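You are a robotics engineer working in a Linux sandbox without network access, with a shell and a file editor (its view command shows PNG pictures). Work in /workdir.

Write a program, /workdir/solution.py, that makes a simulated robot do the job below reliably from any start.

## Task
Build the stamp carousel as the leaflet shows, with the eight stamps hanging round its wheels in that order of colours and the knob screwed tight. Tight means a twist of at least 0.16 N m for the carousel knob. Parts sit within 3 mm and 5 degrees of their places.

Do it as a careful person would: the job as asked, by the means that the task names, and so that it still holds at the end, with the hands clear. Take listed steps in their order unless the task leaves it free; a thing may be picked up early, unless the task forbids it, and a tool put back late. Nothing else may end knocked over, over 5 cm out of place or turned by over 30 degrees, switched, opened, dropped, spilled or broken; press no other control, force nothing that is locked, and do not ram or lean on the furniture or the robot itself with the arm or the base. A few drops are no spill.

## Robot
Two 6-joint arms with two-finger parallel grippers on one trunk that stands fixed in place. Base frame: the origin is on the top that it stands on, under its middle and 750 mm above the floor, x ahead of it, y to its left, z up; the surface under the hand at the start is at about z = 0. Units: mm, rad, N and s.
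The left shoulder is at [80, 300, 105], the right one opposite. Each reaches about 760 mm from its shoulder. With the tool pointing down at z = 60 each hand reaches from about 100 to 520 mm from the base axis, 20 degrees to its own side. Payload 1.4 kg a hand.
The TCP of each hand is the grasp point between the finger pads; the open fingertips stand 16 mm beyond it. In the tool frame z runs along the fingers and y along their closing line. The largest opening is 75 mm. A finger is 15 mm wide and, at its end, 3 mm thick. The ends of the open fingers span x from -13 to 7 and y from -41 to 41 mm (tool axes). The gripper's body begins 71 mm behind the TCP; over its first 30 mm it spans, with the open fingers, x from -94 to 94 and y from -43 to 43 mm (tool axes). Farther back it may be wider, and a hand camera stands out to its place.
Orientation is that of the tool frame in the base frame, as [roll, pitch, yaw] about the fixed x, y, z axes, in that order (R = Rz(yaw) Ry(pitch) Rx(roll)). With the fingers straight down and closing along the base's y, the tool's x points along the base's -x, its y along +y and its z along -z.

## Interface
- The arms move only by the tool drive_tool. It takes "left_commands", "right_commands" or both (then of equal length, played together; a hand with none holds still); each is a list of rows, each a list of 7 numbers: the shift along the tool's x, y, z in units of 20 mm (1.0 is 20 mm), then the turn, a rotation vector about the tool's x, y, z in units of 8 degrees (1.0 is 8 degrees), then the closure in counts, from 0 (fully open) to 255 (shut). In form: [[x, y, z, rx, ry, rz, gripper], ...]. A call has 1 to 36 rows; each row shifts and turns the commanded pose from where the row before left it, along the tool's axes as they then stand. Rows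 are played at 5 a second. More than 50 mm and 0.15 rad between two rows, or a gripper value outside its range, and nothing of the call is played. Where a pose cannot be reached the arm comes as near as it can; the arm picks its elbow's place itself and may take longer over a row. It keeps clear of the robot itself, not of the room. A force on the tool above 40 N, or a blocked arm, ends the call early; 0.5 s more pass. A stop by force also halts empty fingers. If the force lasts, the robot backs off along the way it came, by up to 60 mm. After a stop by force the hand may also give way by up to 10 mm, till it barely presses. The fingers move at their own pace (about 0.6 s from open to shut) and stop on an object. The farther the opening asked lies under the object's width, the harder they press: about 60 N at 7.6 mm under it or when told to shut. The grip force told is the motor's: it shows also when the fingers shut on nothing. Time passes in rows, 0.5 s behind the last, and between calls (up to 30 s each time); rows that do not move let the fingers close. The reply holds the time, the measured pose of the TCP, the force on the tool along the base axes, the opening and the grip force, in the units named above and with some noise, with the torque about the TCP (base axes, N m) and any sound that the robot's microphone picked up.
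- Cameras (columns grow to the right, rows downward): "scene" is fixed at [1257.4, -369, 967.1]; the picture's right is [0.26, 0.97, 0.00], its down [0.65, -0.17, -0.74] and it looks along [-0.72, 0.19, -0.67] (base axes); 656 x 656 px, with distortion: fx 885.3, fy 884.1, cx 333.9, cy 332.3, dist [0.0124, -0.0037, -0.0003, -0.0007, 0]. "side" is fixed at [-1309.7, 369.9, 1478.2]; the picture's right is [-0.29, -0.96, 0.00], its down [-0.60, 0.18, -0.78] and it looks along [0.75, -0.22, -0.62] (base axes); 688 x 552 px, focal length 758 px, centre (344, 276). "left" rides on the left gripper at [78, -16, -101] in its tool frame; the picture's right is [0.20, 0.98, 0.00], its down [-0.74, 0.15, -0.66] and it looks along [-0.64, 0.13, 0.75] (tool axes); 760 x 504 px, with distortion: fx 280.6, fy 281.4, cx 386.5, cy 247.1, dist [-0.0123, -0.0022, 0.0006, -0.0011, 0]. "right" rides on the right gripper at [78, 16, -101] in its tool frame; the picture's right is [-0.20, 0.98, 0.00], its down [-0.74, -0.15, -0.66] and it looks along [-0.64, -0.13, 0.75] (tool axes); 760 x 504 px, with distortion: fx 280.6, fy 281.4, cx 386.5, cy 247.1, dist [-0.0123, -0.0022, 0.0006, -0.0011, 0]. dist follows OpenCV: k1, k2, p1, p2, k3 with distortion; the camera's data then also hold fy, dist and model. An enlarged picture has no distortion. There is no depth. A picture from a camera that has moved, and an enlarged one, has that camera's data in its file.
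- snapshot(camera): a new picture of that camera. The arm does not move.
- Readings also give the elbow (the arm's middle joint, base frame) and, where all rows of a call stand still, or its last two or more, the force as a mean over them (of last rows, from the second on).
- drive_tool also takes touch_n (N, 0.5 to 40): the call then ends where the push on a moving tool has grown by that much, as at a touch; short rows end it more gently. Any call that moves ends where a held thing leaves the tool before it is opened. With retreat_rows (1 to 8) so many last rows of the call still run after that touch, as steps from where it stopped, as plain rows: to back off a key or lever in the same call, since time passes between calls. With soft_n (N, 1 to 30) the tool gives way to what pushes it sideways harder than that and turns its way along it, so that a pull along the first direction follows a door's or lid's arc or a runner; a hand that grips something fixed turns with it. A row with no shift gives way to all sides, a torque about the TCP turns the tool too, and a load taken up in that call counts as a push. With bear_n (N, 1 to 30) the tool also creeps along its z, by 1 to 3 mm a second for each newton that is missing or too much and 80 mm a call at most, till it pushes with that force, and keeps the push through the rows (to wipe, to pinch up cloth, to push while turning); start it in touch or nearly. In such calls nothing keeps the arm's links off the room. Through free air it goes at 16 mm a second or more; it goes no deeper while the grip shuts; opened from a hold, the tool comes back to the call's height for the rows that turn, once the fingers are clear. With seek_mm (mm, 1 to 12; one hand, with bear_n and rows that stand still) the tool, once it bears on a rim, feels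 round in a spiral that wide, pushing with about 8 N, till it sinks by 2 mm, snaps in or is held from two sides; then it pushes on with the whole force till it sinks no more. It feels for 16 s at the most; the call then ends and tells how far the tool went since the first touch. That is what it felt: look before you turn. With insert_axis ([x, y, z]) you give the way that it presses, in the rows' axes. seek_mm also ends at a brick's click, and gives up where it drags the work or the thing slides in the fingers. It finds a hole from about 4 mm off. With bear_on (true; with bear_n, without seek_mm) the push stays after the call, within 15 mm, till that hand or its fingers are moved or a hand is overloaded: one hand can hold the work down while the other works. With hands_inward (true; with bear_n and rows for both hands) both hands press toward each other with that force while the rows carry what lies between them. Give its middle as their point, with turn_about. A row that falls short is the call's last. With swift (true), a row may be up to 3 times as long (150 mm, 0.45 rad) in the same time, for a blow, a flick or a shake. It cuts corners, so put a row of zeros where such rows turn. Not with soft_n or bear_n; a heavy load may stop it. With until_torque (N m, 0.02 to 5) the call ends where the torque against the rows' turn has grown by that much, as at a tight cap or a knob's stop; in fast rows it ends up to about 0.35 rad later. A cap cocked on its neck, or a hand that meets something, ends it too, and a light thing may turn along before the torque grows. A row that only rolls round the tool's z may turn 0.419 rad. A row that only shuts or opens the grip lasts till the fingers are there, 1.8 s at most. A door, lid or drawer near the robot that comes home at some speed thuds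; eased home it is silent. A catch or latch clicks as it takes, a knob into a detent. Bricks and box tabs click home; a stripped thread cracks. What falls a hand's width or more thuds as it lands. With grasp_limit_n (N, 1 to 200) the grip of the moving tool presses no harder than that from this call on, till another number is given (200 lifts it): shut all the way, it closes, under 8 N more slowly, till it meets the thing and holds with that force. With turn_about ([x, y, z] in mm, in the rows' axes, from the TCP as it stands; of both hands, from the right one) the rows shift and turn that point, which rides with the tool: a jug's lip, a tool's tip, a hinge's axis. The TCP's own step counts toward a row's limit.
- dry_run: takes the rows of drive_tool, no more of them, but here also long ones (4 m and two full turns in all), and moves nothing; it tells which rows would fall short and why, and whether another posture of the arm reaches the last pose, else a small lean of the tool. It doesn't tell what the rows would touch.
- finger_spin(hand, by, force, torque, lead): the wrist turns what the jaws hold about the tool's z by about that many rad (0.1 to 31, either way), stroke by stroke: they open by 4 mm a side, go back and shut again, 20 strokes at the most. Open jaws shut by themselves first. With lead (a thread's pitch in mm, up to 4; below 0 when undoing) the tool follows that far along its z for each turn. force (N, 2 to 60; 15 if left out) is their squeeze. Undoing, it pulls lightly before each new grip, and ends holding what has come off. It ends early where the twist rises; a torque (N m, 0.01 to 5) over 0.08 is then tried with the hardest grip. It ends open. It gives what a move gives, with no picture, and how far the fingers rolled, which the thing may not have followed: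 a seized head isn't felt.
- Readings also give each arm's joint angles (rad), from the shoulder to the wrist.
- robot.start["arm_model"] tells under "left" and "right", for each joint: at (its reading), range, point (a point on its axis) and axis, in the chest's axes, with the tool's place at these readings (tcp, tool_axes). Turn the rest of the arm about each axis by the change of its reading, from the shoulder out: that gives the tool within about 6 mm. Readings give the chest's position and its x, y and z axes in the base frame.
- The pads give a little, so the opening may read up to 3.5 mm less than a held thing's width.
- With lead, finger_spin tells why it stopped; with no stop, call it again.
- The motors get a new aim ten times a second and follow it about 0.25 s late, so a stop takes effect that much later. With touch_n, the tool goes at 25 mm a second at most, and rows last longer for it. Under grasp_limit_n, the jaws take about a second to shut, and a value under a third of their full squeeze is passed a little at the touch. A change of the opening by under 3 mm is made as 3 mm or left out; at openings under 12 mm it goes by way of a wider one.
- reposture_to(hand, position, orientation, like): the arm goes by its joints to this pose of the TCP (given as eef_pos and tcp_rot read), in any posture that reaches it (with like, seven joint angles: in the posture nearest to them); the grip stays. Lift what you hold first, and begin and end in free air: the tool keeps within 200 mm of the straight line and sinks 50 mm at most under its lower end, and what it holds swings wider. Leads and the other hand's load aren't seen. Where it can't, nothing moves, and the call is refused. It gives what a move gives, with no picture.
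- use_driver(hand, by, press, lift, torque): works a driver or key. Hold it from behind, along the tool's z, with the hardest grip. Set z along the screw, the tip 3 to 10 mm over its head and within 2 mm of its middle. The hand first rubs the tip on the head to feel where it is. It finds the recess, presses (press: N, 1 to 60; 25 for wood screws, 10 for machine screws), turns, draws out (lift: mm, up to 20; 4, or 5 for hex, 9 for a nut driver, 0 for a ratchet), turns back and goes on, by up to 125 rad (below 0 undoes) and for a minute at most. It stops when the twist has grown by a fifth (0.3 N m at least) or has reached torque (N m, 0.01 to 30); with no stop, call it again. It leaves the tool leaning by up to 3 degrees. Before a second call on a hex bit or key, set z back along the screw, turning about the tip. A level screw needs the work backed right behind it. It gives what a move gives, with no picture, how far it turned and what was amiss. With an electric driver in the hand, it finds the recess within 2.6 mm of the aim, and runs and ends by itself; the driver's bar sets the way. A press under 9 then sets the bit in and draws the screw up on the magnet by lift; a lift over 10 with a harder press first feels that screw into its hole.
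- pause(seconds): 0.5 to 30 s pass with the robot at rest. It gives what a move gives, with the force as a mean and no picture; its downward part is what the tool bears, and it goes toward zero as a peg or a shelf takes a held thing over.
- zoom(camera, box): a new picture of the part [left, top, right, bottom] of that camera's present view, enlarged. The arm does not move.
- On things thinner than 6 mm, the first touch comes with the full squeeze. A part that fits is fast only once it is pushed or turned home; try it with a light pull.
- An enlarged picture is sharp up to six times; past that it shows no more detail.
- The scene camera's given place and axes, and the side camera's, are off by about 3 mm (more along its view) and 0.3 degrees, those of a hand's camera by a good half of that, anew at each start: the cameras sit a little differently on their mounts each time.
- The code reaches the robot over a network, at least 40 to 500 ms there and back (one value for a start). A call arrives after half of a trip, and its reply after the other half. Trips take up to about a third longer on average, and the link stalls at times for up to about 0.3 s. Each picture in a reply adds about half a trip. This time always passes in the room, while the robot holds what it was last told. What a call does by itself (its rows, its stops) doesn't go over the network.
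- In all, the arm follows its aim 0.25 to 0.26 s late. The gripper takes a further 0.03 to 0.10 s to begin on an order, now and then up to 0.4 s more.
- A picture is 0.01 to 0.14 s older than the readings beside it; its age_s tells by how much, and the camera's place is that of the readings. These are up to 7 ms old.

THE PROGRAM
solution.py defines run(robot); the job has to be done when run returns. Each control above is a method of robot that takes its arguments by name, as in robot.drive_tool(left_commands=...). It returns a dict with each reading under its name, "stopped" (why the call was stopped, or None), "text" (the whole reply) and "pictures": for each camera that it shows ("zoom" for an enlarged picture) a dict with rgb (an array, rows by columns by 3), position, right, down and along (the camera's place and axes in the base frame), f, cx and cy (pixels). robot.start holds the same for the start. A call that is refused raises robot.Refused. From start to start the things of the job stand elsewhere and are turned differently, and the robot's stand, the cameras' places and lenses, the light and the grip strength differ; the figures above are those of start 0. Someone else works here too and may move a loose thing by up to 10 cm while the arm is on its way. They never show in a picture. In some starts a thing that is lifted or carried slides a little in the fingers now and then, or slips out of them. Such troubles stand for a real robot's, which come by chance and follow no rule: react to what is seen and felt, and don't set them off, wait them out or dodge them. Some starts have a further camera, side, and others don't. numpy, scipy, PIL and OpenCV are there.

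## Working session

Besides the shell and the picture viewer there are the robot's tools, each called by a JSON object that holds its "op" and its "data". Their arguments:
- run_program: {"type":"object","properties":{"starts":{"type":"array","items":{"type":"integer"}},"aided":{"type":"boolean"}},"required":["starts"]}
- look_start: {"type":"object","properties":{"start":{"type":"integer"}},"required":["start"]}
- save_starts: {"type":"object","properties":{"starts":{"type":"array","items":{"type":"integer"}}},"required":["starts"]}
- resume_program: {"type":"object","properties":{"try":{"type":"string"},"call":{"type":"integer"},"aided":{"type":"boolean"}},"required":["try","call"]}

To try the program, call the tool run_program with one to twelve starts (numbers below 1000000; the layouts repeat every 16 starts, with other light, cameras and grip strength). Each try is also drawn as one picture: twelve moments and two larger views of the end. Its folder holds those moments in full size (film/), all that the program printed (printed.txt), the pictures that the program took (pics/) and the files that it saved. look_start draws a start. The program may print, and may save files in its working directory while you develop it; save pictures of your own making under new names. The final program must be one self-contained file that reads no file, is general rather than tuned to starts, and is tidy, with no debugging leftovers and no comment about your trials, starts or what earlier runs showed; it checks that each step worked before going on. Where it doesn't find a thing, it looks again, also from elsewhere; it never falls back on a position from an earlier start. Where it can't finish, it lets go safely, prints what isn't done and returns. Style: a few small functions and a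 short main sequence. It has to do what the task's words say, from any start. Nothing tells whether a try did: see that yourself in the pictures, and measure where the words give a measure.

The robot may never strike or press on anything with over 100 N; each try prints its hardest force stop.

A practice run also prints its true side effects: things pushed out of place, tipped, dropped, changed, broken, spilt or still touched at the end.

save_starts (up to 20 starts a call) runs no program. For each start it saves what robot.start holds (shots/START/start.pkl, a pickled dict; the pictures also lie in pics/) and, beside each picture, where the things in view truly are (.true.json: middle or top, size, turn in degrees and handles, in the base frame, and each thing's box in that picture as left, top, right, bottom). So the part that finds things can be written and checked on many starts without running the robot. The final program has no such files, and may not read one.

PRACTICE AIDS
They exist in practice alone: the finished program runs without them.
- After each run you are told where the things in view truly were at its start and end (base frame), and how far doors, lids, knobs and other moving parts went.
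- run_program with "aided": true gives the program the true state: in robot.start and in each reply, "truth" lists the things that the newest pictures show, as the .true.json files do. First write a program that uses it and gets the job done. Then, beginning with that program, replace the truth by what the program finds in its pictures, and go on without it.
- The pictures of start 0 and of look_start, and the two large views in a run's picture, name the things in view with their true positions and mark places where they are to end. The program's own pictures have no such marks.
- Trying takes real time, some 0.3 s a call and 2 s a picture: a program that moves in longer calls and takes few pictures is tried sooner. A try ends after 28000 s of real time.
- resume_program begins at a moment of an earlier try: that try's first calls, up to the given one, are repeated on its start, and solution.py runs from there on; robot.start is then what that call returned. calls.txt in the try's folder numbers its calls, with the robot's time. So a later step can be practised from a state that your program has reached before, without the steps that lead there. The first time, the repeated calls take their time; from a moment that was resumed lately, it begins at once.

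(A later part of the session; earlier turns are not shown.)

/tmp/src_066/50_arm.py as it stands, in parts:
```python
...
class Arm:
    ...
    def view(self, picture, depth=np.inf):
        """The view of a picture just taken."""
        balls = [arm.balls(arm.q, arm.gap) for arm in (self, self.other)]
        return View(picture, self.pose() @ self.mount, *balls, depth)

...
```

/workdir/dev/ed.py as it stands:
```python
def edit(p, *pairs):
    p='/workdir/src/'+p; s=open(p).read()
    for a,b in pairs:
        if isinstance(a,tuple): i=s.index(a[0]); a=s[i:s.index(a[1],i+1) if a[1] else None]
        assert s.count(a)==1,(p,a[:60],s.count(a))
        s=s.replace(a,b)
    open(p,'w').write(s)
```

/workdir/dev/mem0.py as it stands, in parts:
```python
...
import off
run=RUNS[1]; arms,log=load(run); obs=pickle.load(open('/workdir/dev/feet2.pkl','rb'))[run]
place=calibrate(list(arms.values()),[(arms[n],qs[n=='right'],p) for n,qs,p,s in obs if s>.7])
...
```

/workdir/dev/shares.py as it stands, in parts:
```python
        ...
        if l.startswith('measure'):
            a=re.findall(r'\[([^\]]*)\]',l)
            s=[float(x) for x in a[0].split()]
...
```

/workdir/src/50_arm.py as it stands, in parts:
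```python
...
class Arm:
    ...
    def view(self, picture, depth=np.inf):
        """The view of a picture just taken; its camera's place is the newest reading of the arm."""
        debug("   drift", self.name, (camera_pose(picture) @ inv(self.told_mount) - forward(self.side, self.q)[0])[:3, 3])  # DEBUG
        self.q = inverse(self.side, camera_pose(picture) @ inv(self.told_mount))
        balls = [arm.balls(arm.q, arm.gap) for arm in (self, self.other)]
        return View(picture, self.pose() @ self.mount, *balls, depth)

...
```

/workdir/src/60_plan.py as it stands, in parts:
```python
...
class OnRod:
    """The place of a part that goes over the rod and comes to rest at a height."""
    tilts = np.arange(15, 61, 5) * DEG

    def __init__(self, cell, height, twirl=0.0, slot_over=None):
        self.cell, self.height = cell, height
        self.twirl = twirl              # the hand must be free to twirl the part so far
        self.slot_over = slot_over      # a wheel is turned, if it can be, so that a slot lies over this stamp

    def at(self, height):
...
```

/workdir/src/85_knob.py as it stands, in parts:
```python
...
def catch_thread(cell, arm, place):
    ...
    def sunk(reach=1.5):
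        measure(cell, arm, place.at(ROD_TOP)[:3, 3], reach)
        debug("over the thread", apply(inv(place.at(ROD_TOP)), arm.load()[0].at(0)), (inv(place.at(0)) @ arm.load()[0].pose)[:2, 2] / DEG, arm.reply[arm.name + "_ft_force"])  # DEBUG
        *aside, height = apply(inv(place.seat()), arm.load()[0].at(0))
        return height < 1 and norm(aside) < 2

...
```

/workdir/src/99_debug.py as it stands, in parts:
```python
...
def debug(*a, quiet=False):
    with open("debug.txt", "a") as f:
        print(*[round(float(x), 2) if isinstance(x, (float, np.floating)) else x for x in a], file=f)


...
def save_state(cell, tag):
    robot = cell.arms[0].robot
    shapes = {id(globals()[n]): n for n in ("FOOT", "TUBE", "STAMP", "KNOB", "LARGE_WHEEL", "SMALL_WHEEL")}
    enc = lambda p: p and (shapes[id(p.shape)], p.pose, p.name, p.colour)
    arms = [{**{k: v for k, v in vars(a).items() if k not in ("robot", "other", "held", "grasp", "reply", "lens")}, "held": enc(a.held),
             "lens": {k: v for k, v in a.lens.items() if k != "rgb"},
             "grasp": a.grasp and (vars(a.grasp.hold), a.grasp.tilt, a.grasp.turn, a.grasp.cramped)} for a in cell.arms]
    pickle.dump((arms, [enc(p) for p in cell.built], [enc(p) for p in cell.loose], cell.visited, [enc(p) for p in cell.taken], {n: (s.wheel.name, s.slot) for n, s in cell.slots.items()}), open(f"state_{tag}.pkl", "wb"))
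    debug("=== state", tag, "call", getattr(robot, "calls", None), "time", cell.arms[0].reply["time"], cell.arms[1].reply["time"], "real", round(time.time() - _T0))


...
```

```bash
cd /workdir && python3 - <<'E'
import sys; sys.path.insert(0,'/workdir/dev')
from ed import edit
edit('50_arm.py',(('        """The view of a picture just taken;','        balls = [arm.balls'),'        """The view of a picture just taken."""\n'))
import glob,re,numpy as np
for f in sorted(glob.glob('runs/06[38]*/debug.txt')+glob.glob('runs/071*/debug.txt')):
    seqs=[];cur=[];arm='';th=[];k=0
    for l in open(f):
        if l.startswith('measure'): arm=l.split()[1][0]
        if l.startswith('over the rod'): cur.append(np.array(re.findall(r'\[([^\]]*)\]',l)[0].split(),float)); a=arm
        if l.startswith('over the thread'): k+=1; ka=arm
        if l.startswith(('=== state','TROUBLE')):
            if cur:
                c=np.array(cur)[1:,:2]; flips=sum(p@q<0 and np.linalg.norm(q)>max(1.3,0.5*np.linalg.norm(p)) for p,q in zip(c,c[1:]))
                seqs.append(f"{a}{len(cur)}"+'!'*int(flips))
            if k: seqs.append(f'knob {ka}{k}')
            cur=[];k=0
    print(f[5:-10],*seqs)
E
```

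```text
063_start6010 l3 l3 l4 l3 knob l5
063_start7008 r4 r3 l3 r5 knob r4
063_start7009 r3 r3 r3 r3 knob r5
063_start7010 r3 r3 l4 r3 knob r4
063_start7014 r3 r3 r3 r3 knob l6
063_start7016 l3 r3! r4 r3 knob r5
063_start7019 l3 l4 l3 l4 knob l6
063_start7022 r3 r3 r3 r3 knob r4
068_start10004 l5 l3 l3 l3 knob r4
068_start10009 l4! l3 l4 r4 knob r5
068_start10011 l7 l3 l3 l3 knob l5
068_start10013 r3 r3 r4 r3 knob r6
068_start9020 r4 r3 r4 r3 knob r4
068_start9021 r3 r3 r3 r4 knob r4
071_start10000 r4 r3 l3 r3 knob r5
071_start10001 r4 r3 r3 r4 knob r5
071_start10002 r3 r4 l3 r4 knob r7
071_start10007 r4 l3 r3 r3 knob r4
071_start10008 r4 r3 r4 r4 knob r11
071_start10012 l14!!!!!!!!! l14!!!!!!!!! l13!! l4 r4 r4 knob r19
071_start10014 r3 r3 r5 r3 knob r4
071_start9020 r7! l4 r5 r3
```

```bash
cd /workdir && F='^route\|outline\|drift\|truth\|candid\|leaning\|CHECK'; grep -v "$F" runs/071_start10008/debug.txt | grep -n -B9 -A5 "TROUBLE" | cut -c1-190 | head -60; echo; grep -v "$F" runs/071_start10012/debug.txt | grep -n -B3 -A8 "TROUBLE no place" | cut -c1-190
```

```text
284-measure right [0.8  0.76 0.77 0.72] [ 0.4  0.7  0.3 -0.   0.   0. ] [-0.3] [0.04] [ 0.2 -0.4 -0.1 -0.  -0.1 -0. ] [-1.6  3.3 -5.2 -0.2  0.1 -0.3]
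285-in the slot 0.34 -0.96 8.2 [ 0.43 -0.67 -1.14]
286-  crept 2 3 [-0.32 -0.87 -1.47]
287-measure right [0.77 0.72 0.   0.  ] [-1.16] [0.02] [-0.3 -0.9 -0.1 -0.1  0.1 -0. ] [-0.9  4.2 -5.1 -0.2  0.1 -0.4]
288-=== state 13 call 735 time 1005.1 1156.3 real 1840
289-plan knob 37.32 right (16, 28) 45.0 0.0 False
290-spot right [0.96 0.48] [ 0.34 -0.79 -0.63] in hand [-0.83 -1.29 93.46] []
291-  crept 2 2 [-1.32 -0.47  0.2 ]
292-spot right [0.16] [ -0.88 -10.5    7.5 ] in hand [  0.16 -11.58  35.99] []
293:TROUBLE a part is not where it was 745
294-=== state trouble0 call 745 time 1005.1 1176.7 real 1868
295-carousel [-4  4  0] 1.03
296-measure right [0.82 0.74 0.   0.  ] [-2.6] [0.67] [ 3.2 -4.4 -4.2 -0.6  0.8 -0. ] [-0.8  3.5  1.8  0.6 -0.1 -0.4]
297-measure right [0.8  0.72 0.   0.  ] [-0.15] [-0.11] [ 0.6 -0.1 -4.2 -0.6  0.9 -0. ] [-0.6  4.   1.9  0.6 -0.1 -0.3]
298-found knob [ 725.09 -198.91   10.  ] [0.04 0.01 1.  ] 0.99
299-plan knob 137.23 right (16, 28) 53.3 6.6 True
300-spot right [0.97 0.4 ] [ 8.74 -0.17 -0.09] in hand [-2.18  0.7  77.74] []
301-  crept 1 1 [-0.23 -0.47 -1.12]
302-spot right [0.94] [ 0.22 -0.46  0.15] in hand [ 3.27 -3.13 46.76] []
303-  crept 5 10 [-0.53  0.02 -1.35]
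304-spot right [0.98] [-0.07  0.51  0.59] in hand [ 4.19 -2.07 14.15] []
305-gripped right 28.1 28 21.5 off [-0.42  1.09 -0.9 ]
306-load right 0.85 [-0.22  1.21 -0.02] [-0.34 -0.78  0.05]
307:TROUBLE no place to put the part down 818
308-=== state trouble1 call 818 time 1246.5 1351.1 real 2091
309-carousel [0 4 0] 1.01
310-measure left [0.74 0.79 0.   0.  ] [-1.32] [-0.09] [ 0.3  0.8 -2.4  0.   0.7 -0. ] [-0.4 -3.8 -1.9 -0.6  0.2  0.3]
311-load right 0.88 [-0.32 -0.1   0.5 ] [ 0.1   0.39 -0.12]
312:TROUBLE no place to put the part down 828
313-=== state trouble2 call 828 time 1372.5 1373.6 real 2137
314-carousel [0 0 0] 0.98
315-measure left [0.74 0.78 0.   0.  ] [0.06] [-0.74] [ 0.7  0.6 -2.3 -0.   0.7 -0. ] [-1.3 -4.1 -2.1 -0.6  0.2  0.2]
316-load right 0.84 [-0.08 -0.04  0.13] [ 0.03 -0.12 -0.05]
317-measure right [0.79 0.74 0.5  0.36] [ 1.   0.9 -2.   3.2  2.1 -0.1] [0.13] [0.14] [ 0.7 -2.8  2.8  0.3  0.8 -0. ] [ 0.1  2.3 -5.3 -0.2 -0.1 -0.2]

130-carousel [-12   0   0] 1.46
131-measure right [0.93 0.58 0.   0.  ] [ 7.   1.  -3.5  0.5  1.  -0. ] [-2.   2.5 -3.1  0.7 -1.8 -0. ]
132-load left 0.98 [-4.15  1.98  6.38] [ 0.73  5.87 -1.94]
133:TROUBLE no place to put the part down 335
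134-=== state trouble2 call 335 time 427.0 428.1 real 686
135-carousel [-4  0  0] 1.49
136-measure right [0.94 0.69 0.   0.  ] [ 4.1  0.3 -3.6  0.5  1.1 -0. ] [ 0.4  1.6 -2.9  0.8 -0.9 -0. ]
137-load left 0.98 [-0.19  0.08  0.43] [ 0.07  2.76 -0.44]
138-measure left [0.81 0.93 0.76 0.59] [ 5.6 -2.2 -2.3  0.2  0.7 -0. ] [ 0.5  4.  -0.6  1.4 -0.4 -0.1] [-3.8  1.4 -0.7  0.   0.6 -0. ]
139-over the rod [-7.71  4.2  23.84] [-0.35 -1.06]
140-  crept 5 10 [-1.04  0.63 -0.11]
141-measure left [0.92 0.94 0.81 0.34] [-0.9  0.7  1.1  0.   0.   0. ] [ 1.  -0.5 -2.  -0.8 -0.8  0.1] [-2.8  0.7 -1.7 -0.   0.6 -0. ]
```

```bash
cd /workdir && grep -n "^found purple\|^plan\|TROUBLE" runs/071_start9020/debug.txt | cut -c1-120 | head -30; ls runs/071_start9020/film; ls runs/071_start9020/dbg | tail -130 | head -5
```

```text
105:found purple [ 257.61 -231.85   40.36] [0. 0. 1.] 0.94
116:plan tube 15.79 right (45, 18) 30.0 330.0 False
184:plan large wheel 15.55 left (17, 24) 30.0 280.0 False
233:plan red 17.95 left (59, 24) 50.0 290.0 False
283:plan black 18.94 right (59, 24) 50.0 80.0 False
306:TROUBLE the right arm was stopped: the part slipped out of its fingers 306
361:found purple [ 257.98 -232.21   40.43] [0. 0. 1.] 0.9
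367:plan yellow 17.79 right (59, 24) 50.0 80.0 False
417:plan blue 16.33 left (59, 24) 40.0 340.0 False
463:plan green 33.27 right (9, 30) 105.0 367.57 False
529:plan black 49.58 right (28, 9) -60.0 179.82 False
597:plan tube 13.78 right (45, 18) 50.0 80.0 False
656:plan small wheel -26.45 right (17, 24) 30.0 0.0 False
699:plan orange 15.71 right (59, 24) 50.0 60.0 False
749:plan white 16.08 left (59, 24) 50.0 290.0 False
799:plan purple 16.37 left (59, 24) 50.0 290.0 False
824:TROUBLE the left arm was stopped: the part slipped out of its fingers 873
945:found purple [38.45 24.64 21.78] [ 0.87  0.45 -0.2 ] 0.65
947:TROUBLE purple: not to be reached 1000
1069:TROUBLE purple: not to be seen 1126
1191:TROUBLE purple: not to be seen 1252
1313:TROUBLE purple: not to be seen 1378
1435:TROUBLE purple: not to be seen 1504
1557:TROUBLE purple: not to be seen 1630
00_0s.png
01_52s.png
02_140s.png
03_313s.png
04_492s.png
05_942s.png
06_1159s.png
07_1586s.png
08_2000s.png
09_2471s.png
10_3392s.png
11_3735s.png
254_survey.jpg
255_survey.jpg
256_survey.jpg
257_survey.jpg
258_survey.jpg
```

View /workdir/runs/071_start9020/film.png

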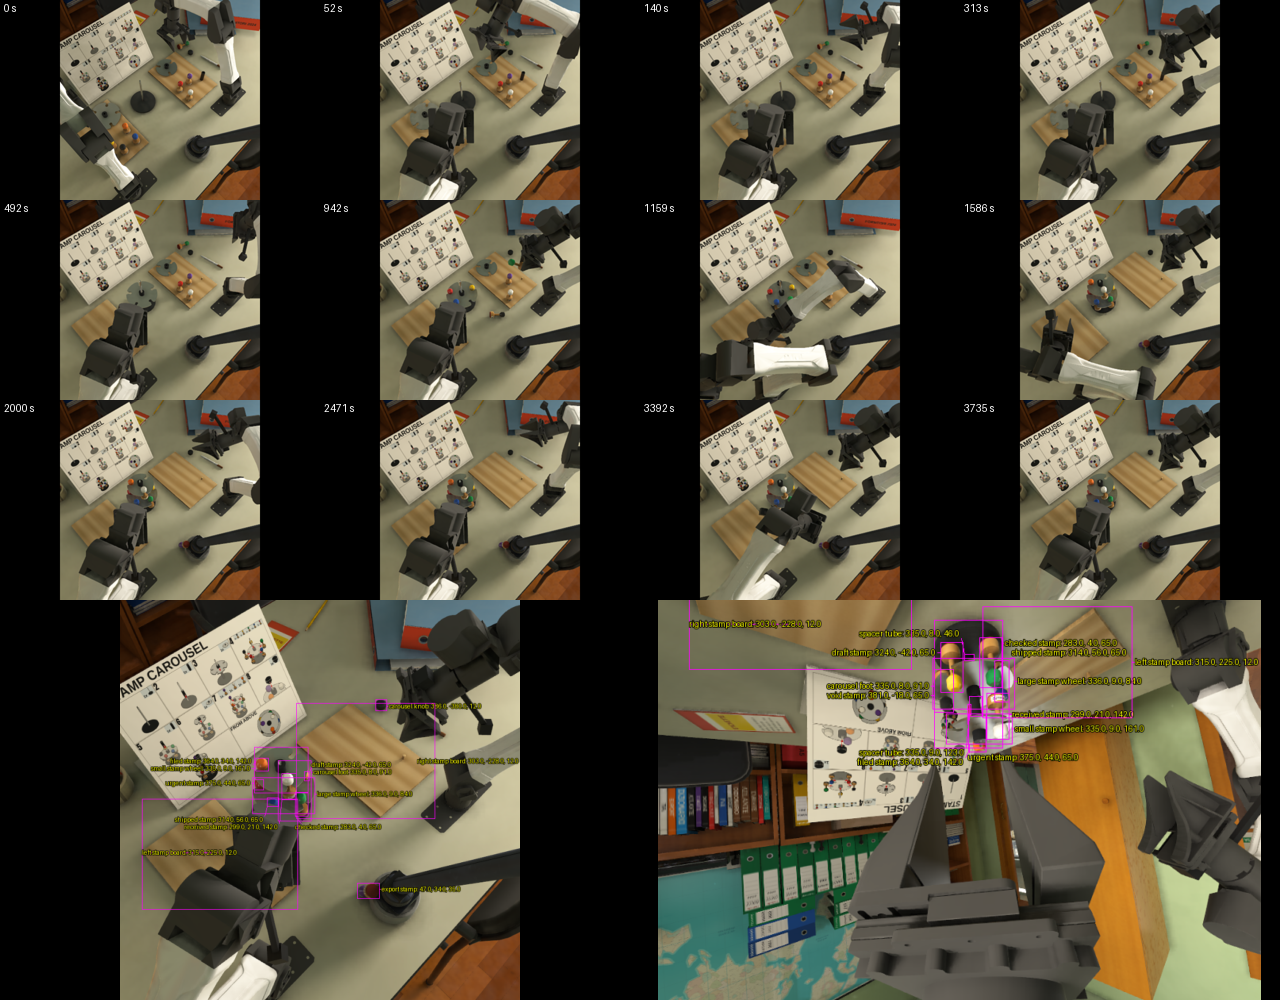

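```bash
cd /workdir && ls && wc -l src/*.py && diff -rq src /tmp/src_066; ls runs | tail -12
```

```text
build.py
dev
mc
pics
runs
shots
solution.py
src
start0
    99 src/10_geometry.py
    97 src/20_body.py
   179 src/30_shapes.py
   241 src/40_vision.py
   174 src/45_find.py
   206 src/50_arm.py
    34 src/55_calibrate.py
   358 src/60_plan.py
   277 src/70_see.py
   204 src/80_act.py
   120 src/85_knob.py
   137 src/90_main.py
    78 src/99_debug.py
  2204 total
Files src/10_geometry.py and /tmp/src_066/10_geometry.py differ
Files src/50_arm.py and /tmp/src_066/50_arm.py differ
Files src/60_plan.py and /tmp/src_066/60_plan.py differ
Files src/80_act.py and /tmp/src_066/80_act.py differ
Files src/90_main.py and /tmp/src_066/90_main.py differ
Files src/99_debug.py and /tmp/src_066/99_debug.py differ
070_start7020
070_start8002
070_start8007
070_start8012
071_start10000
071_start10001
071_start10002
071_start10007
071_start10008
071_start10012
071_start10014
071_start9020
```

```bash
cd /workdir && cat src/80_act.py
```

```text
# ---------------------------------------------------------------- handling the parts

def draw_near(cell, grasp, part):
    """Brings the open hand to where its approach begins, and looks."""
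    arm = grasp.arm
    arm.opening = grasp.opening()
    travel(cell, arm, arm.joints(backed(grasp.pose(part), grasp.stand_off())))
    spot(cell, arm, part, 6)


def take(cell, grasp, part):
    """Brings the fingers round the part, looking on the way, and shuts them."""
    arm = grasp.arm
    arm.glide(backed(grasp.pose(part), 0.8 * grasp.stand_off()))
    with arm.way_out(arm.goal, opening=grasp.opening()):
        arm.creep(backed(grasp.pose(part), 32), step=14, tolerance=3)
        spot(cell, arm, part, 2.5)
        arm.creep(grasp.pose(part), step=6, tolerance=1)
        spot(cell, arm, part, 1.5)
        arm.touch_up(grasp.pose(part))
        arm.grip(0, grasp.hold.squeeze)
        debug("gripped", arm.name, arm.gap, grasp.width(), arm.reply[arm.name + "_gripper_force"], "off", apply(inv(arm.pose()), grasp.pose(part)[:3, 3]))  # DEBUG
        if not -5 < arm.gap - grasp.width() < (6 if grasp.roll else 2.5):
            raise Trouble("the fingers did not shut on the part")
    held = part.moved(inv(arm.pose()))
    arm.held, arm.grasp = held.moved(frame(p=-held.at(grasp.hold.height)[1] * Y)), grasp


def can_reach(cell, arm, poses, gap):
    """Whether the robot's own check lets the arm go to the first pose, and on through the others."""
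    stops = [arm.joints(pose, -0.02) for pose in poses]
    if any(q is None for q in stops):
        return False
    return arm.can_pass(Space(cell, arm).route(stops[0], gap, arm.held) + stops[1:])


def can_take(cell, grasp, part):
    pose = grasp.pose(part)
    poses = backed(pose, grasp.stand_off()), backed(pose, -3), grasp.lifts(pose, part, cell.loose)[-1]
    return can_reach(cell, grasp.arm, poses, grasp.opening())


def pick(cell, grasp, part):
    """Whether the part is lifted; seen from near by, the grasp may turn out not to suit it."""
    arm, other = grasp.arm, grasp.arm.other
    swept = np.vstack([arm.balls(arm.joints(pose), OPEN) for pose, _, _ in grasp.stops(part)])
    if gap_between(swept, other.balls(other.q, OPEN)) < 70:
        travel(cell, other, other.away)
    if not can_take(cell, grasp, part):
        return False
    axis = part.pose[:3, 2]
    draw_near(cell, grasp, part)
    if (axis @ part.pose[:3, 2] < 0.9 or pick_cost(Space(cell, arm, [part]), grasp, part) > grasp.cost + 20
            or not can_take(cell, grasp, part)):
        return False
    take(cell, grasp, part)
    for pose, step in zip(grasp.lifts(arm.goal, part, cell.loose), (4, 7, 15)):
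        arm.glide(pose, step=step)
    cell.loose.remove(part)
    cell.taken.append(part)
    look_at_load(arm)
    return True


def post_watch(cell, arm):
    """Brings the other arm back to its perch."""
    if abs(arm.other.aim - arm.other.perch).max() > 0.01:
        travel(cell, arm, arm.perch)
        travel(cell, arm.other, arm.other.perch)


def let_go(arm, spare=10):
    arm.grip(arm.grasp.width() + spare)
    part, arm.held = arm.load()[0], None
    return part


def hand_over(cell, giver, place):
    """Passes the held part to the other arm, which takes it by its other end."""
    travel(cell, giver, giver.perch)
    plan = handover_plan(cell, giver.grasp, giver.load()[0], place)
    if not plan:
        raise Trouble("no way to hand the part over")
    _, shown, taking = plan
    travel(cell, giver, giver.joints(giver.grasp.pose(shown)))
    look_at_load(giver)
    part = giver.load()[0]
    draw_near(cell, taking, part)
    take(cell, taking, part)
    let_go(giver)
    giver.glide(backed(giver.goal, 60))
    taking.arm.glide(backed(taking.arm.goal, 30))
    travel(cell, giver, giver.perch)
    look_at_load(taking.arm)
    return taking.arm


def turn_at(arm, place):
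    """How the held part is best turned at its place."""
    if not (plan := place.plan(arm.grasp, arm.held, 0)):
        raise Trouble("the part's place is out of reach")
    return plan[1]


def thread(cell, arm, place):
    """Puts the held part over the rod's threaded end, from where it slides down by itself."""
    turn = turn_at(arm, place)

    def over(height):
        return spun(place.at(ROD_TOP + height), turn) @ inv(arm.held.pose)

    travel(cell, arm, arm.joints(over(25)))
    with arm.way_out(over(25)):
        for look in range(14):
            measure(cell, arm, place.at(ROD_TOP)[:3, 3], 1.5 if look else 4)
            *aside, height = apply(inv(place.at(ROD_TOP)), arm.load()[0].at(0))
            debug("over the rod", np.array([*aside, height]), (inv(place.at(0)) @ arm.load()[0].pose)[:2, 2] / DEG)  # DEBUG
            if height < -5 and norm(aside) < 2.5:
                held, part = arm.held, let_go(arm, 4)
                arm.grip(0)
                if arm.gap < arm.grasp.width() - 5:
                    break
                debug("STUCK on the rod", arm.gap)  # DEBUG
                arm.held = held
                arm.glide(over(0))
            elif height < 8 and norm(aside) < (min(1.1 + 0.15 * look, 1.8) if height > -2 else 2.5):
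                arm.creep(over(-8), step=3, tolerance=9, gain=np.array([0.8, 0.8, 0.3]))
            else:
                arm.creep(over(4), step=5, tolerance=0.7)
        else:
            raise Trouble("the part does not go over the rod")
    arm.grip(arm.grasp.opening())
    return replace(part, pose=spun(place.seat(), bearing((inv(place.seat()) @ part.pose)[:, 0])))


def hang(cell, arm, place):
    """Slides the held stamp into its slot and lowers it into the seat."""
    turn = turn_at(arm, place)

    def at(out, up):
        return spun(place.at(out, up), turn) @ inv(arm.held.pose)

    travel(cell, arm, arm.joints(at(50, 15)))
    with arm.way_out(at(50, 13)):
        for out, reach in ((29, 4), (19, 1.5)):
            measure(cell, arm, place.at(0, 46)[:3, 3], reach)
            debug("before the slot", apply(inv(place.seat()), arm.load()[0].at(40)) - 40 * Z)  # DEBUG
            arm.creep(at(out, 8), step=5, tolerance=0.8)
        arm.creep(at(10, 8), step=4, tolerance=9)
        for _ in range(3):
            arm.creep(at(0, 7), step=3.5, tolerance=1.5, gain=0.5)
            measure(cell, arm, place.at(0, 46)[:3, 3])
            out, aside, _ = apply(inv(place.seat()), arm.load()[0].at(40))
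            debug("in the slot", out, aside, _ - 40, arm.miss())  # DEBUG
            if -3.5 < out < 1.5 and abs(aside) < 3:
                break
        else:
            raise Trouble("the stamp did not go into its slot")
        arm.creep(at(0, 2), step=3, tolerance=2, gain=0.5)
    return replace(let_go(arm), pose=place.seat())


def put_down(cell, arm):
    """Sets the held part down, upright or as it lay, where it or another was taken from (tubes stand on pegs)."""
    space, options, last = Space(cell, arm), [], cell.taken[-1]
    sites = [part.site() for part in cell.taken if part.shape is not TUBE or part is last]
    as_it_lay = (spun(shifted(last.pose, -last.site()), spin) for spin in np.arange(0, 360, 5) * DEG)
    stances = (np.eye(4), 0), (min(as_it_lay, key=lambda stance: (stance @ inv(arm.held.pose))[2, 2]), 20)
    for site, turn, (stance, cost) in product(sites, np.arange(0, 360, 20) * DEG, stances):
        pose = frame(rot(turn * Z), site) @ stance @ inv(arm.held.pose)
        way_out = [(backed(pose, way), arm.grasp.opening(), None) for way in (0, 50)]
        options.append((cost + space.cost([(shifted(pose, 30 * Z), arm.gap, arm.held), *way_out], site[2]), pose))
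    for _, pose in ranked(options):
        if can_reach(cell, arm, (shifted(pose, 30 * Z), shifted(pose, -10 * Z), backed(pose, 50)), arm.gap):
            break
    else:
        raise Trouble("no place to put the part down")
    travel(cell, arm, arm.joints(shifted(pose, 30 * Z)))
    arm.creep(shifted(pose, -3 * Z), tolerance=9, gain=np.array([0.8, 0.8, 0.3]))
    cell.loose.append(let_go(arm))
    arm.glide(backed(arm.goal, 50))
    travel(cell, arm, arm.perch)


def fetch(cell, places):
    """Picks up the handiest of the loose parts that have a place under their name; returns the arm that holds it."""
    for _ in range(30):
        wanted = [part for part in cell.loose if part.name in places]
        plan = cheapest((*plan, part) for part in wanted if (plan := plan_for(cell, part, places[part.name])))
        if not plan:
            cell.tried = []
            raise Trouble(f"{', '.join(places)}: not to be {'reached' if wanted else 'seen'}")
        _, grasp, part = plan
        debug("plan", part.name, plan[0], grasp.arm.name, (grasp.hold.height, grasp.hold.width), grasp.tilt / DEG, grasp.turn / DEG, grasp.cramped)  # DEBUG
        cell.tried.append(grasp.pose(part))
        if not pick(cell, grasp, part):
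            debug("REFUSED")  # DEBUG
            travel(cell, grasp.arm, grasp.arm.perch)
        post_watch(cell, grasp.arm)
        if cell.holder() and not grasp.roll:
            return grasp.arm
        if cell.holder():
            put_down(cell, grasp.arm)
    raise Trouble("no grasp suits the part")
```

```bash
cd /workdir && cat src/50_arm.py src/85_knob.py src/90_main.py
```

```text
# ---------------------------------------------------------------- moving an arm

OPEN = 75
HOME = np.array([-35, -25, 95, 82, 0, 0]) * DEG
AWAY = np.array([45, -38, 102, 82, 0, 0]) * DEG
FRICTION = np.array([0.2, 0.55, 0.35, 0.3, 0.3, 0.3]) * DEG     # at least so far a moving joint trails its command
SETTLING = 1.6      # s; so long the hand may drift after a large move, though the readings stand still


def mirrored(q, side):
    return q * [side, 1, 1, 1, side, side]


class Arm:
    """One arm. Its poses are true ones: the readings corrected by joint offsets and a shift."""

    def __init__(self, robot, name):
        self.robot, self.name, self.side = robot, name, SIDES[name]
        self.offsets, self.shift = np.zeros(6), np.zeros(3)
        self.unrest = 0                             # how long the next picture has to wait
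        self.read(robot.drive_tool(**{name + "_commands": [[0] * 7]}))
        self.size = np.array(robot.start["pictures"][name]["rgb"].shape[1::-1], float)
        self.lens = self.zoom([0, 0, *self.size])
        self.told_mount = self.mount = inv(forward(self.side, self.q)[0]) @ camera_pose(self.lens)
        self.aim, self.lead, self.goal, self.opening = self.q, np.zeros(6), self.pose(), OPEN
        self.perch = mirrored(HOME, self.side)      # where it waits and watches
        self.away = mirrored(AWAY, self.side)       # where it is least in the other arm's way
        self.adrift = False                         # since a stop, the commanded pose is not exactly known
        self.held = self.grasp = None               # the part in the fingers, with its pose in the tool frame

    def read(self, reply):
        roll, pitch, yaw = reply[self.name + "_tcp_rot"]
        self.q = inverse(self.side, frame(rot(yaw * Z) @ rot(pitch * Y) @ rot(roll * X), reply[self.name + "_eef_pos"]))
        self.gap, self.reply = reply[self.name + "_finger_gap"], reply

    def model(self, q):
        """The true tool pose and joint places. The joints make the shift, except where the arm is nearly stretched."""
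        told = forward(self.side, q)[0]
        turns = 100 * (inverse(self.side, shifted(told, self.shift / 100)) - inverse(self.side, told))
        share = 1 / (1 + norm(turns * [1, 3, 3, 3, 0, 0]) ** 4)
        T, joints = forward(self.side, q + self.offsets + share * turns)
        return shifted(T, (1 - share) * self.shift), joints + (1 - share) * self.shift

    def pose(self, q=None):
        return self.model(self.q if q is None else q)[0]

    def allows(self, q, margin):
        """Whether the joints are within their limits, and the wrist is not over the arm's base."""
        return ((q > LOW + margin).all() and (q < HIGH - margin).all()
                and (forward(self.side, q)[1][3] - shoulder_axis(self.side)) @ level(q[0]) > 50 + 300 * margin)

    def joints(self, pose, margin=0.0):
        """The joint readings for a pose, or None where it is out of reach."""
        target = shifted(pose, -self.shift)
        for _ in range(4):
            q = inverse(self.side, target) - self.offsets
            if not self.allows(q, margin - 0.1) or norm((reached := self.pose(q)) - pose) < 0.1:
                break
            target = target @ inv(reached) @ pose
        return q if self.allows(q, margin) else None

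    def joints_near(self, pose):
        """The joint readings for the pose, with the tool tilted outward a little if the wrist is at its end."""
        axis = np.cross(level(self.aim[0]), Z)
        for tilt in np.arange(0, 0.1, 0.01):
            if (q := self.joints(twist(np.r_[0, 0, 0, tilt * axis], pose[:3, 3]) @ pose, 0.01)) is not None:
                return q
        raise Trouble("a straight move is out of reach")

    def balls(self, q, gap):
        """The hand's balls, fingers first, then the links'."""
        T, joints = self.model(q)
        return np.vstack([placed(T, hand_balls(self.side, gap)), link_balls(joints)])

    def told_room(self, pose):
        """How far the open hand is from the arms' bases by the raw readings, which the robot's own check goes by."""
        told = forward(self.side, self.joints(pose))[0]
        return gaps_to(placed(told, hand_balls(self.side, OPEN)), STANDS[3:]).min()

    def load(self):
        """The held part in the base frame, as a list."""
        return [self.held.moved(self.pose())] if self.held else []

    def rows(self, path):
        """The commands that lead through the postures, from the first one on."""
        poses = [forward(self.side, q)[0] for q in path]
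        steps = [inv(a) @ b for a, b in zip(poses, poses[1:])]
        closure = 255 * (1 - self.opening / OPEN)
        return [np.r_[step[:3, 3] / 20, rotvec(step[:3, :3]) / (8 * DEG), closure].tolist() for step in steps]

    def can_pass(self, stops):
        """Whether the robot's own check lets the arm go through these postures."""
        legs = [np.linspace(a, b, 36 // len(stops), endpoint=False) for a, b in zip([self.aim, *stops], stops)]
        rows = self.rows([*np.vstack(legs), stops[-1]])
        return "fall short" not in self.robot.dry_run(**{self.name + "_commands": rows})["text"]

    def play(self, path, **options):
        """Sends the joints along the path, each command leading by the joint's friction; a stop is trouble."""
        commands = [self.aim + self.lead]
        for before, q in zip([self.aim, *path], path):
            self.lead = np.clip(self.lead + 3 * (q - before), -FRICTION, FRICTION)
            commands.append(q + self.lead)
        rows = self.rows(commands)
        self.unrest = max(self.unrest, min(8 * np.ptp(commands, axis=0).max(), SETTLING))
        for i in range(0, len(rows), 36):
            self.read(self.robot.drive_tool(**{self.name + "_commands": rows[i:i + 36]}, **options))
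            self.aim = path[min(i + 36, len(path)) - 1]
            if self.held and self.gap < 5:
                self.held, self.reply["stopped"] = None, "the part slipped out of its fingers"
            stopped = self.reply["stopped"] or abs(self.aim - self.q).max() > 0.15
            if stopped or "out of reach" in self.reply["text"]:
                debug("stopped", self.name, (self.aim - self.q) / DEG, [l for l in self.reply["text"].splitlines() if not l.startswith(("left_", "right_", "chest"))])  # DEBUG
                self.aim, self.lead, self.adrift = self.q, np.zeros(6), True
                if stopped or i + 36 < len(rows):
                    self.goal = self.pose()
                    raise Trouble(f"the {self.name} arm was stopped: {self.reply['stopped'] or 'it fell short'}")

    def swing(self, *stops):
        """Moves by the joints through the given postures."""
        path = []
        for a, b in zip([self.aim, *stops], stops):
            poses = [self.pose(q) for q in np.linspace(a, b, 9)]
            steps = [inv(s) @ t for s, t in zip(poses, poses[1:])]
            rows = 8 * max(max(norm(s[:3, 3]) / 28, norm(rotvec(s[:3, :3])) / 0.1) for s in steps)
            path += list(np.linspace(a, b, int(rows) + 2)[1:])
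        self.goal = self.pose(stops[-1])
        self.play([*path[:-1], np.mean(path[-2:], axis=0), path[-1]])
        if self.adrift:
            told = forward(self.side, stops[-1])[0]
            with suppress(self.robot.Refused):
                self.read(self.robot.reposture_to(hand=self.name, like=list(self.reply[self.name + "_joint angles"]),
                                                  position=told[:3, 3].tolist(), orientation=euler(told)))
                self.aim, self.lead, self.adrift = stops[-1], np.zeros(6), False

    def miss(self):
        """The way from where the hand, or what it holds, is to where it should be."""
        point = self.held.middle() if self.held else np.zeros(3)
        return apply(self.goal, point) - apply(self.pose(), point)

    def glide(self, goal, gain=0, step=10, **options):
        """Moves straight to the goal, making up for that share of the way by which the arm missed the last one."""
        start = self.pose(self.aim)
        end = shifted(goal, (start[:3, 3] - self.goal[:3, 3] + np.multiply(gain, self.miss())).clip(-14, 14))
        n = int(max(norm(end[:3, 3] - start[:3, 3]) / step, norm(rotvec((inv(start) @ end)[:3, :3])) / 0.1)) + 1
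        path = [self.joints_near(between(start, end, t)) for t in np.arange(1, n + 1) / n]
        self.goal = goal
        self.play(path, **options)

    def creep(self, goal, step=4, tolerance=0.8, gain=0.8):
        """Goes to the goal in short steps, each corrected by the readings."""
        start = self.goal
        n = max(1, round(norm(goal[:3, 3] - start[:3, 3]) / step))
        for i in range(1, n + 6):
            self.glide(between(start, goal, min(1, i / n)), gain)
            if i >= n and norm(np.multiply(gain, self.miss())) < tolerance * np.max(gain):
                break
        debug("  crept", n, i, self.miss())  # DEBUG

    def touch_up(self, goal):
        """Creeps to the goal, unless the hand is as good as there."""
        if norm((goal - self.pose())[:3, 3]) > 1.6:
            self.creep(goal, tolerance=1)

    @contextmanager
    def way_out(self, *poses, opening=None):
        """Should there be trouble in a tight place, the hand leaves it through these poses."""
        try:
            yield
        except Trouble:
            self.grip(opening or self.opening)
            for pose in poses:
                self.glide(pose, step=6)
            raise

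    def grip(self, opening, force=None):
        self.opening = opening
        self.play([self.aim] * 3, **({"grasp_limit_n": force} if force else {}))

    def zoom(self, box):
        time.sleep(self.unrest)
        self.unrest = 0
        return self.robot.zoom(camera=self.name, box=[float(v) for v in box])["pictures"]["zoom"]

    def view(self, picture, depth=np.inf):
        """The view of a picture just taken."""
        balls = [arm.balls(arm.q, arm.gap) for arm in (self, self.other)]
        return View(picture, self.pose() @ self.mount, *balls, depth)

    def look(self, points, depth=np.inf):
        """A view enlarged to hold the points; the other arm is masked as far as that depth behind their middle."""
        local = apply(inv(self.pose() @ self.mount), points)
        u = self.lens["f"] * local[:, :2] / np.maximum(local[:, 2:], 10) + [self.lens["cx"], self.lens["cy"]]
        u = u.clip(0, self.size * [1, 0.7])
        span = self.size * np.clip((np.ptp(u, axis=0) / self.size).max(), 1 / 5, 1)
        low = ((u.min(0) + u.max(0) - span) / 2).clip(0, self.size - span)
        return self.view(self.zoom([*low, *(low + span)]), local[:, 2].mean() + depth)

    def panorama(self):
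        """The half of the picture that the hand leaves free, enlarged twice."""
        width, height = self.size / 2
        first, second = (self.zoom([x, 0, x + width, height]) for x in (0, width))
        scale, size = first["f"] / second["f"], first["rgb"].shape[1::-1]
        shift = [first["cx"] - size[0] - scale * second["cx"], first["cy"] - scale * second["cy"]]
        warp = np.c_[scale * np.eye(2), shift]
        matched = cv2.warpAffine(second["rgb"], warp, size, flags=cv2.INTER_CUBIC, borderMode=cv2.BORDER_REPLICATE)
        return self.view({**first, "rgb": np.hstack([first["rgb"], matched])})
# ---------------------------------------------------------------- the knob

KNOB_CAUGHT, KNOB_SEATED = 178.7, 172.5     # its heights when the thread has just taken it, and when it is home
TIGHT = 0.25                                # N m; with a margin for the torque reading


def catch_thread(cell, arm, place):
    """Sets the knob on the rod and turns it with a light push, each time a little aside, till the thread takes it."""
    turn = turn_at(arm, place)

    def over(height, twirl, aside=0):
        return shifted(spun(place.at(ROD_TOP + height), turn + twirl * place.twirl), aside) @ inv(arm.held.pose)

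    def sunk(reach=1.5):
        measure(cell, arm, place.at(ROD_TOP)[:3, 3], reach)
        debug("over the thread", apply(inv(place.at(ROD_TOP)), arm.load()[0].at(0)), (inv(place.at(0)) @ arm.load()[0].pose)[:2, 2] / DEG, arm.reply[arm.name + "_ft_force"])  # DEBUG
        *aside, height = apply(inv(place.seat()), arm.load()[0].at(0))
        return height < 1 and norm(aside) < 2

    travel(cell, arm, arm.joints(over(25, 0)))
    with arm.way_out(over(25, 0)):
        sunk(4)
        for attempt in range(10):
            aside = 0.4 * np.sqrt(attempt) * level(2.4 * attempt)
            arm.creep(over(5, 0), step=8, tolerance=3)
            for height in (4, 2):
                arm.creep(over(height, 1, aside), tolerance=0.6)
                sunk()
            for step, twirl in enumerate(np.linspace(0.9, -1, 12), 1):
                arm.glide(over(KNOB_CAUGHT - ROD_TOP, twirl, aside), np.array([0.8, 0.8, 0.2]))
                if step % 3 == 0 and sunk():
                    return replace(let_go(arm), pose=place.seat())
        raise Trouble("the knob does not take the thread")


def widest_stroke(cell, knob):
    """The grasps, 10 degrees apart, along the widest clockwise stroke that an arm can make round the knob."""
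    strokes = []

    def easy(space, grasp):
        q = grasp.arm.joints(grasp.pose(knob), 0.13)
        return q is not None and q[2] > 58 * DEG and space.cost([(grasp.pose(knob), grasp.opening(), None)]) < 25

    for arm, tilt in product(cell.arms, np.arange(25, 51, 5) * DEG):
        space = Space(cell, arm, [knob, cell.built[0]], (arm.other.perch, OPEN))
        facing = bearing(knob.at(0) - shoulder_axis(arm.side)) - bearing(knob.pose[:, 0])
        grasps = [Grasp(arm, KNOB.holds[0], tilt, facing - turn) for turn in np.arange(-90, 91, 10) * DEG]
        for free, run in groupby(grasps, lambda grasp: easy(space, grasp)):
            run = list(run)
            if free and np.isfinite(space.cost([(backed(run[len(run) // 2].pose(knob), 50), OPEN, None)])):
                strokes.append(run)
    if not strokes:
        raise Trouble("the knob is out of reach")
    return max(strokes, key=lambda run: len(run) - 8 * run[0].tilt)


def wind(arm, knob, grasps, up=-1):
    """Takes the hand round the knob through the grasps, pressing down a little; yields the torque against each step."""
    for grasp in grasps:
        arm.glide(shifted(grasp.pose(knob), up * Z), np.array([0.6, 0.6, 0.3]))
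        yield arm.reply[arm.name + "_ft_torque"][2]


def swing_round(arm, knob, grasps):
    """Takes the open hand round the knob, high enough to pass over the stamps."""
    arm.glide(shifted(arm.goal, 6 * Z))
    list(wind(arm, knob, grasps, up=6))


def knob_height(cell, arm, knob):
    """Looks how far down the rod the knob has got."""
    rod = OnRod(cell, 0)
    height = apply(inv(rod.seat()), measure(cell, arm, knob.middle(), 1.5, [knob])[0].at(0))[2]
    knob.pose = rod.at(height)
    return height


def turn_home(cell, stroke, knob):
    """Makes strokes till two in a row meet the twist that is asked for; squeezes harder where the fingers only slip."""
    arm, squeeze, tight, heights = stroke[0].arm, stroke[0].hold.squeeze, 0, []
    arm.creep(stroke[0].pose(knob), tolerance=1)
    friction = list(wind(arm, knob, stroke[1:]))
    for _ in range(500 // len(stroke)):
        swing_round(arm, knob, stroke[-3::-4])
        arm.creep(stroke[0].pose(knob), tolerance=1)
        heights.append(knob_height(cell, arm, knob))
        debug("knob height", len(heights), heights[-1], squeeze, tight)  # DEBUG
        if tight and heights[-1] > KNOB_SEATED + 2.5:
            raise Trouble("the knob is stiff before it is home")
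        if tight == 2:
            return
        if len(heights) > 6 and heights[-1] > heights[-7] - 0.5:
            squeeze = min(squeeze + 4, 55)
        arm.touch_up(stroke[0].pose(knob))
        arm.grip(0, squeeze)
        twists = (torque - idle for torque, idle in zip(wind(arm, knob, stroke[1:]), friction))
        twists = (debug("     twist", t) or t for t in twists)  # DEBUG
        tight = tight + 1 if any(t >= TIGHT for t in twists) else 0
        arm.grip(stroke[0].opening())
    raise Trouble("the knob does not get tight")


def screw_down(cell):
    """Brings the open fingers round the knob, turns it home and takes the hand away."""
    knob, = cell.fitted(KNOB.name)
    stroke = widest_stroke(cell, knob)
    arm, middle = stroke[0].arm, len(stroke) // 2
    debug("stroke", arm.name, stroke[0].tilt / DEG, len(stroke))  # DEBUG
    arm.opening = stroke[0].opening()
    travel(cell, arm, arm.joints(backed(stroke[middle].pose(knob), 50)))
    measure(cell, arm, knob.middle(), 4)
    exits = stroke[middle].pose(knob), arm.goal
    with arm.way_out(*exits, opening=arm.opening):
        arm.creep(stroke[middle].pose(knob), step=10, tolerance=1.5)
        swing_round(arm, knob, stroke[middle::-3])
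        turn_home(cell, stroke, knob)
    swing_round(arm, knob, stroke[:middle:2] + [stroke[middle]])
    arm.glide(backed(arm.goal, 50))
    travel(cell, arm, arm.perch)
    straighten(cell)
# ---------------------------------------------------------------- the job

# The leaflet's two tiers: the height at which the tube stands, the wheel, and its stamps counter-clockwise from above.
# The first stamp of the upper tier hangs over the first of the lower one.
TIERS = ((18, LARGE_WHEEL, ("red", "blue", "green", "yellow", "black")),
         (95, SMALL_WHEEL, ("orange", "white", "purple")))


def slots_for(cell, wheel, names, first_over):
    """Gives the stamps, in their order, the slots in which they are easiest to hang; the first best over a stamp."""
    slots = [InSlot(cell, wheel, k) for k in range(len(names))]

    def cost(stamp, slot):
        crowded = copy(cell)
        crowded.loose = [part for part in cell.loose if part is stamp or part.name not in names]
        crowded.built = cell.built + [Part(STAMP, other.seat()) for other in slots if other is not slot]
        return (plan_for(crowded, stamp, InSlot(crowded, wheel, slot.slot)) or [1000])[0]

    def rating(given):
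        aside = first_over and norm((given[names[0]].seat()[:3, 3] - first_over.at(0))[:2]) > 25
        return sum(cost(p, given[p.name]) for p in cell.loose if p.name in given) + (300 if aside else 0)

    return min((dict(zip(names, slots[k:] + slots[:k])) for k in range(len(names))), key=rating)


def fit_part(cell, places, put):
    """Brings one part to the place under its name, and sees that it stays there."""
    arm = cell.holder() or fetch(cell, places)
    place = places[arm.held.name]
    if arm.grasp.is_main() and not arm.grasp.suits(place):
        arm = hand_over(cell, arm, place)
    if not arm.grasp.is_main():
        arm = hand_over(cell, arm, place)
    part = put(cell, arm, place)
    cell.built.append(part)
    cell.tried = []
    arm.glide(backed(arm.goal, 55))
    slack = 2.5 if part.shape is STAMP else 4
    doubtful = misplaced(cell, arm, [part], slack)
    travel(cell, arm, arm.perch)
    if doubtful and misplaced(cell, arm, [part], slack):
        raise Trouble(f"{part.name}: not to be seen in its place")
    straighten(cell)
    save_state(cell, f"{len(cell.built):02d}")  # DEBUG


def inspect(cell):
    """Sees that all the stamps still hang in their slots."""
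    doubtful = [part for part in cell.built if part.shape is STAMP]
    for arm in cell.arms:
        if not (doubtful := misplaced(cell, arm, doubtful)):
            return
    raise Trouble(f"{', '.join(part.name for part in doubtful)}: no longer to be seen in place")


def build(cell):
    """Takes those of the leaflet's steps that are still to be done."""
    first_below = None
    for tier, (base, wheel, names) in enumerate(TIERS):
        if len(cell.fitted(TUBE.name)) == tier:
            fit_part(cell, {TUBE.name: OnRod(cell, base)}, thread)
        if not cell.fitted(wheel.name):
            fit_part(cell, {wheel.name: OnRod(cell, base + TUBE.height, slot_over=first_below)}, thread)
        if names[0] not in cell.slots:
            cell.slots |= slots_for(cell, *cell.fitted(wheel.name), names, first_below)
        while empty := {name: cell.slots[name] for name in names if not cell.fitted(name)}:
            fit_part(cell, empty, hang)
        first_below, = cell.fitted(names[0])
    if not cell.fitted(KNOB.name):
        fit_part(cell, {KNOB.name: OnRod(cell, KNOB_CAUGHT, twirl=18 * DEG)}, catch_thread)
    screw_down(cell)
    inspect(cell)


def withdraw(cell):
    """Takes the arms back to their perches."""
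    for arm in sorted(cell.arms, key=lambda arm: -abs(arm.aim - arm.perch).max()):
        if not arm.held:
            arm.grip(max(arm.opening, 40))
        travel(cell, arm, arm.perch)


def recover(cell, afresh):
    """After trouble: looks again at everything. A held part is kept, unless it has to be taken afresh."""
    withdraw(cell)
    may_be_gone = [part for part in cell.built[1:] if part.shape is STAMP or part is cell.built[-1]]
    find_carousel(cell, may_be_gone)
    if arm := cell.holder():
        if look_at_load(arm, 5) > 0.45 and not afresh:
            return
        put_down(cell, arm)
    doubtful = misplaced(cell, cell.arms[1], may_be_gone, slack=np.inf)
    cell.built = [part for part in cell.built if part not in doubtful]
    survey(cell, panoramas(cell))
    for part in doubtful:
        if sum(p.name == part.name for p in cell.built + cell.loose) < (2 if part.shape is TUBE else 1):
            cell.built.append(part)


def persist(cell):
    """Builds the carousel, and tries again after trouble till one step has failed too often."""
    failures = Counter()
    while True:
        try:
            if failures:
                recover(cell, failures[len(cell.built)] % 2 == 0)
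            return build(cell)
        except Trouble as trouble:
            print("Trouble:", trouble)
            debug("TROUBLE", trouble, cell.arms[0].robot.calls)  # DEBUG
            save_state(cell, f"trouble{sum(failures.values())}")  # DEBUG
            failures[len(cell.built)] += 1
            if failures[len(cell.built)] > 6:
                raise


def give_up(cell, reason):
    """Lets go of what is held, takes the arms away and tells what is not done."""
    missing = Counter([TUBE.name, TUBE.name, LARGE_WHEEL.name, SMALL_WHEEL.name, *COLOURS, KNOB.name])
    missing -= Counter(part.name for part in cell.built)
    print(f"Not done ({reason}). Not fitted: {', '.join(missing.elements()) or 'nothing'}. The knob may not be tight.")
    with suppress(Trouble):
        if cell.holder():
            put_down(cell, cell.holder())
        withdraw(cell)


def run(robot):
    robot = Counted(robot)  # DEBUG
    cell = Cell(robot)
    try:
        survey(cell, get_bearings(cell))
        save_state(cell, "01")  # DEBUG
        persist(cell)
        print("The carousel is built and its knob is tight.")
    except (Trouble, robot.Refused) as reason:
        give_up(cell, reason)
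```

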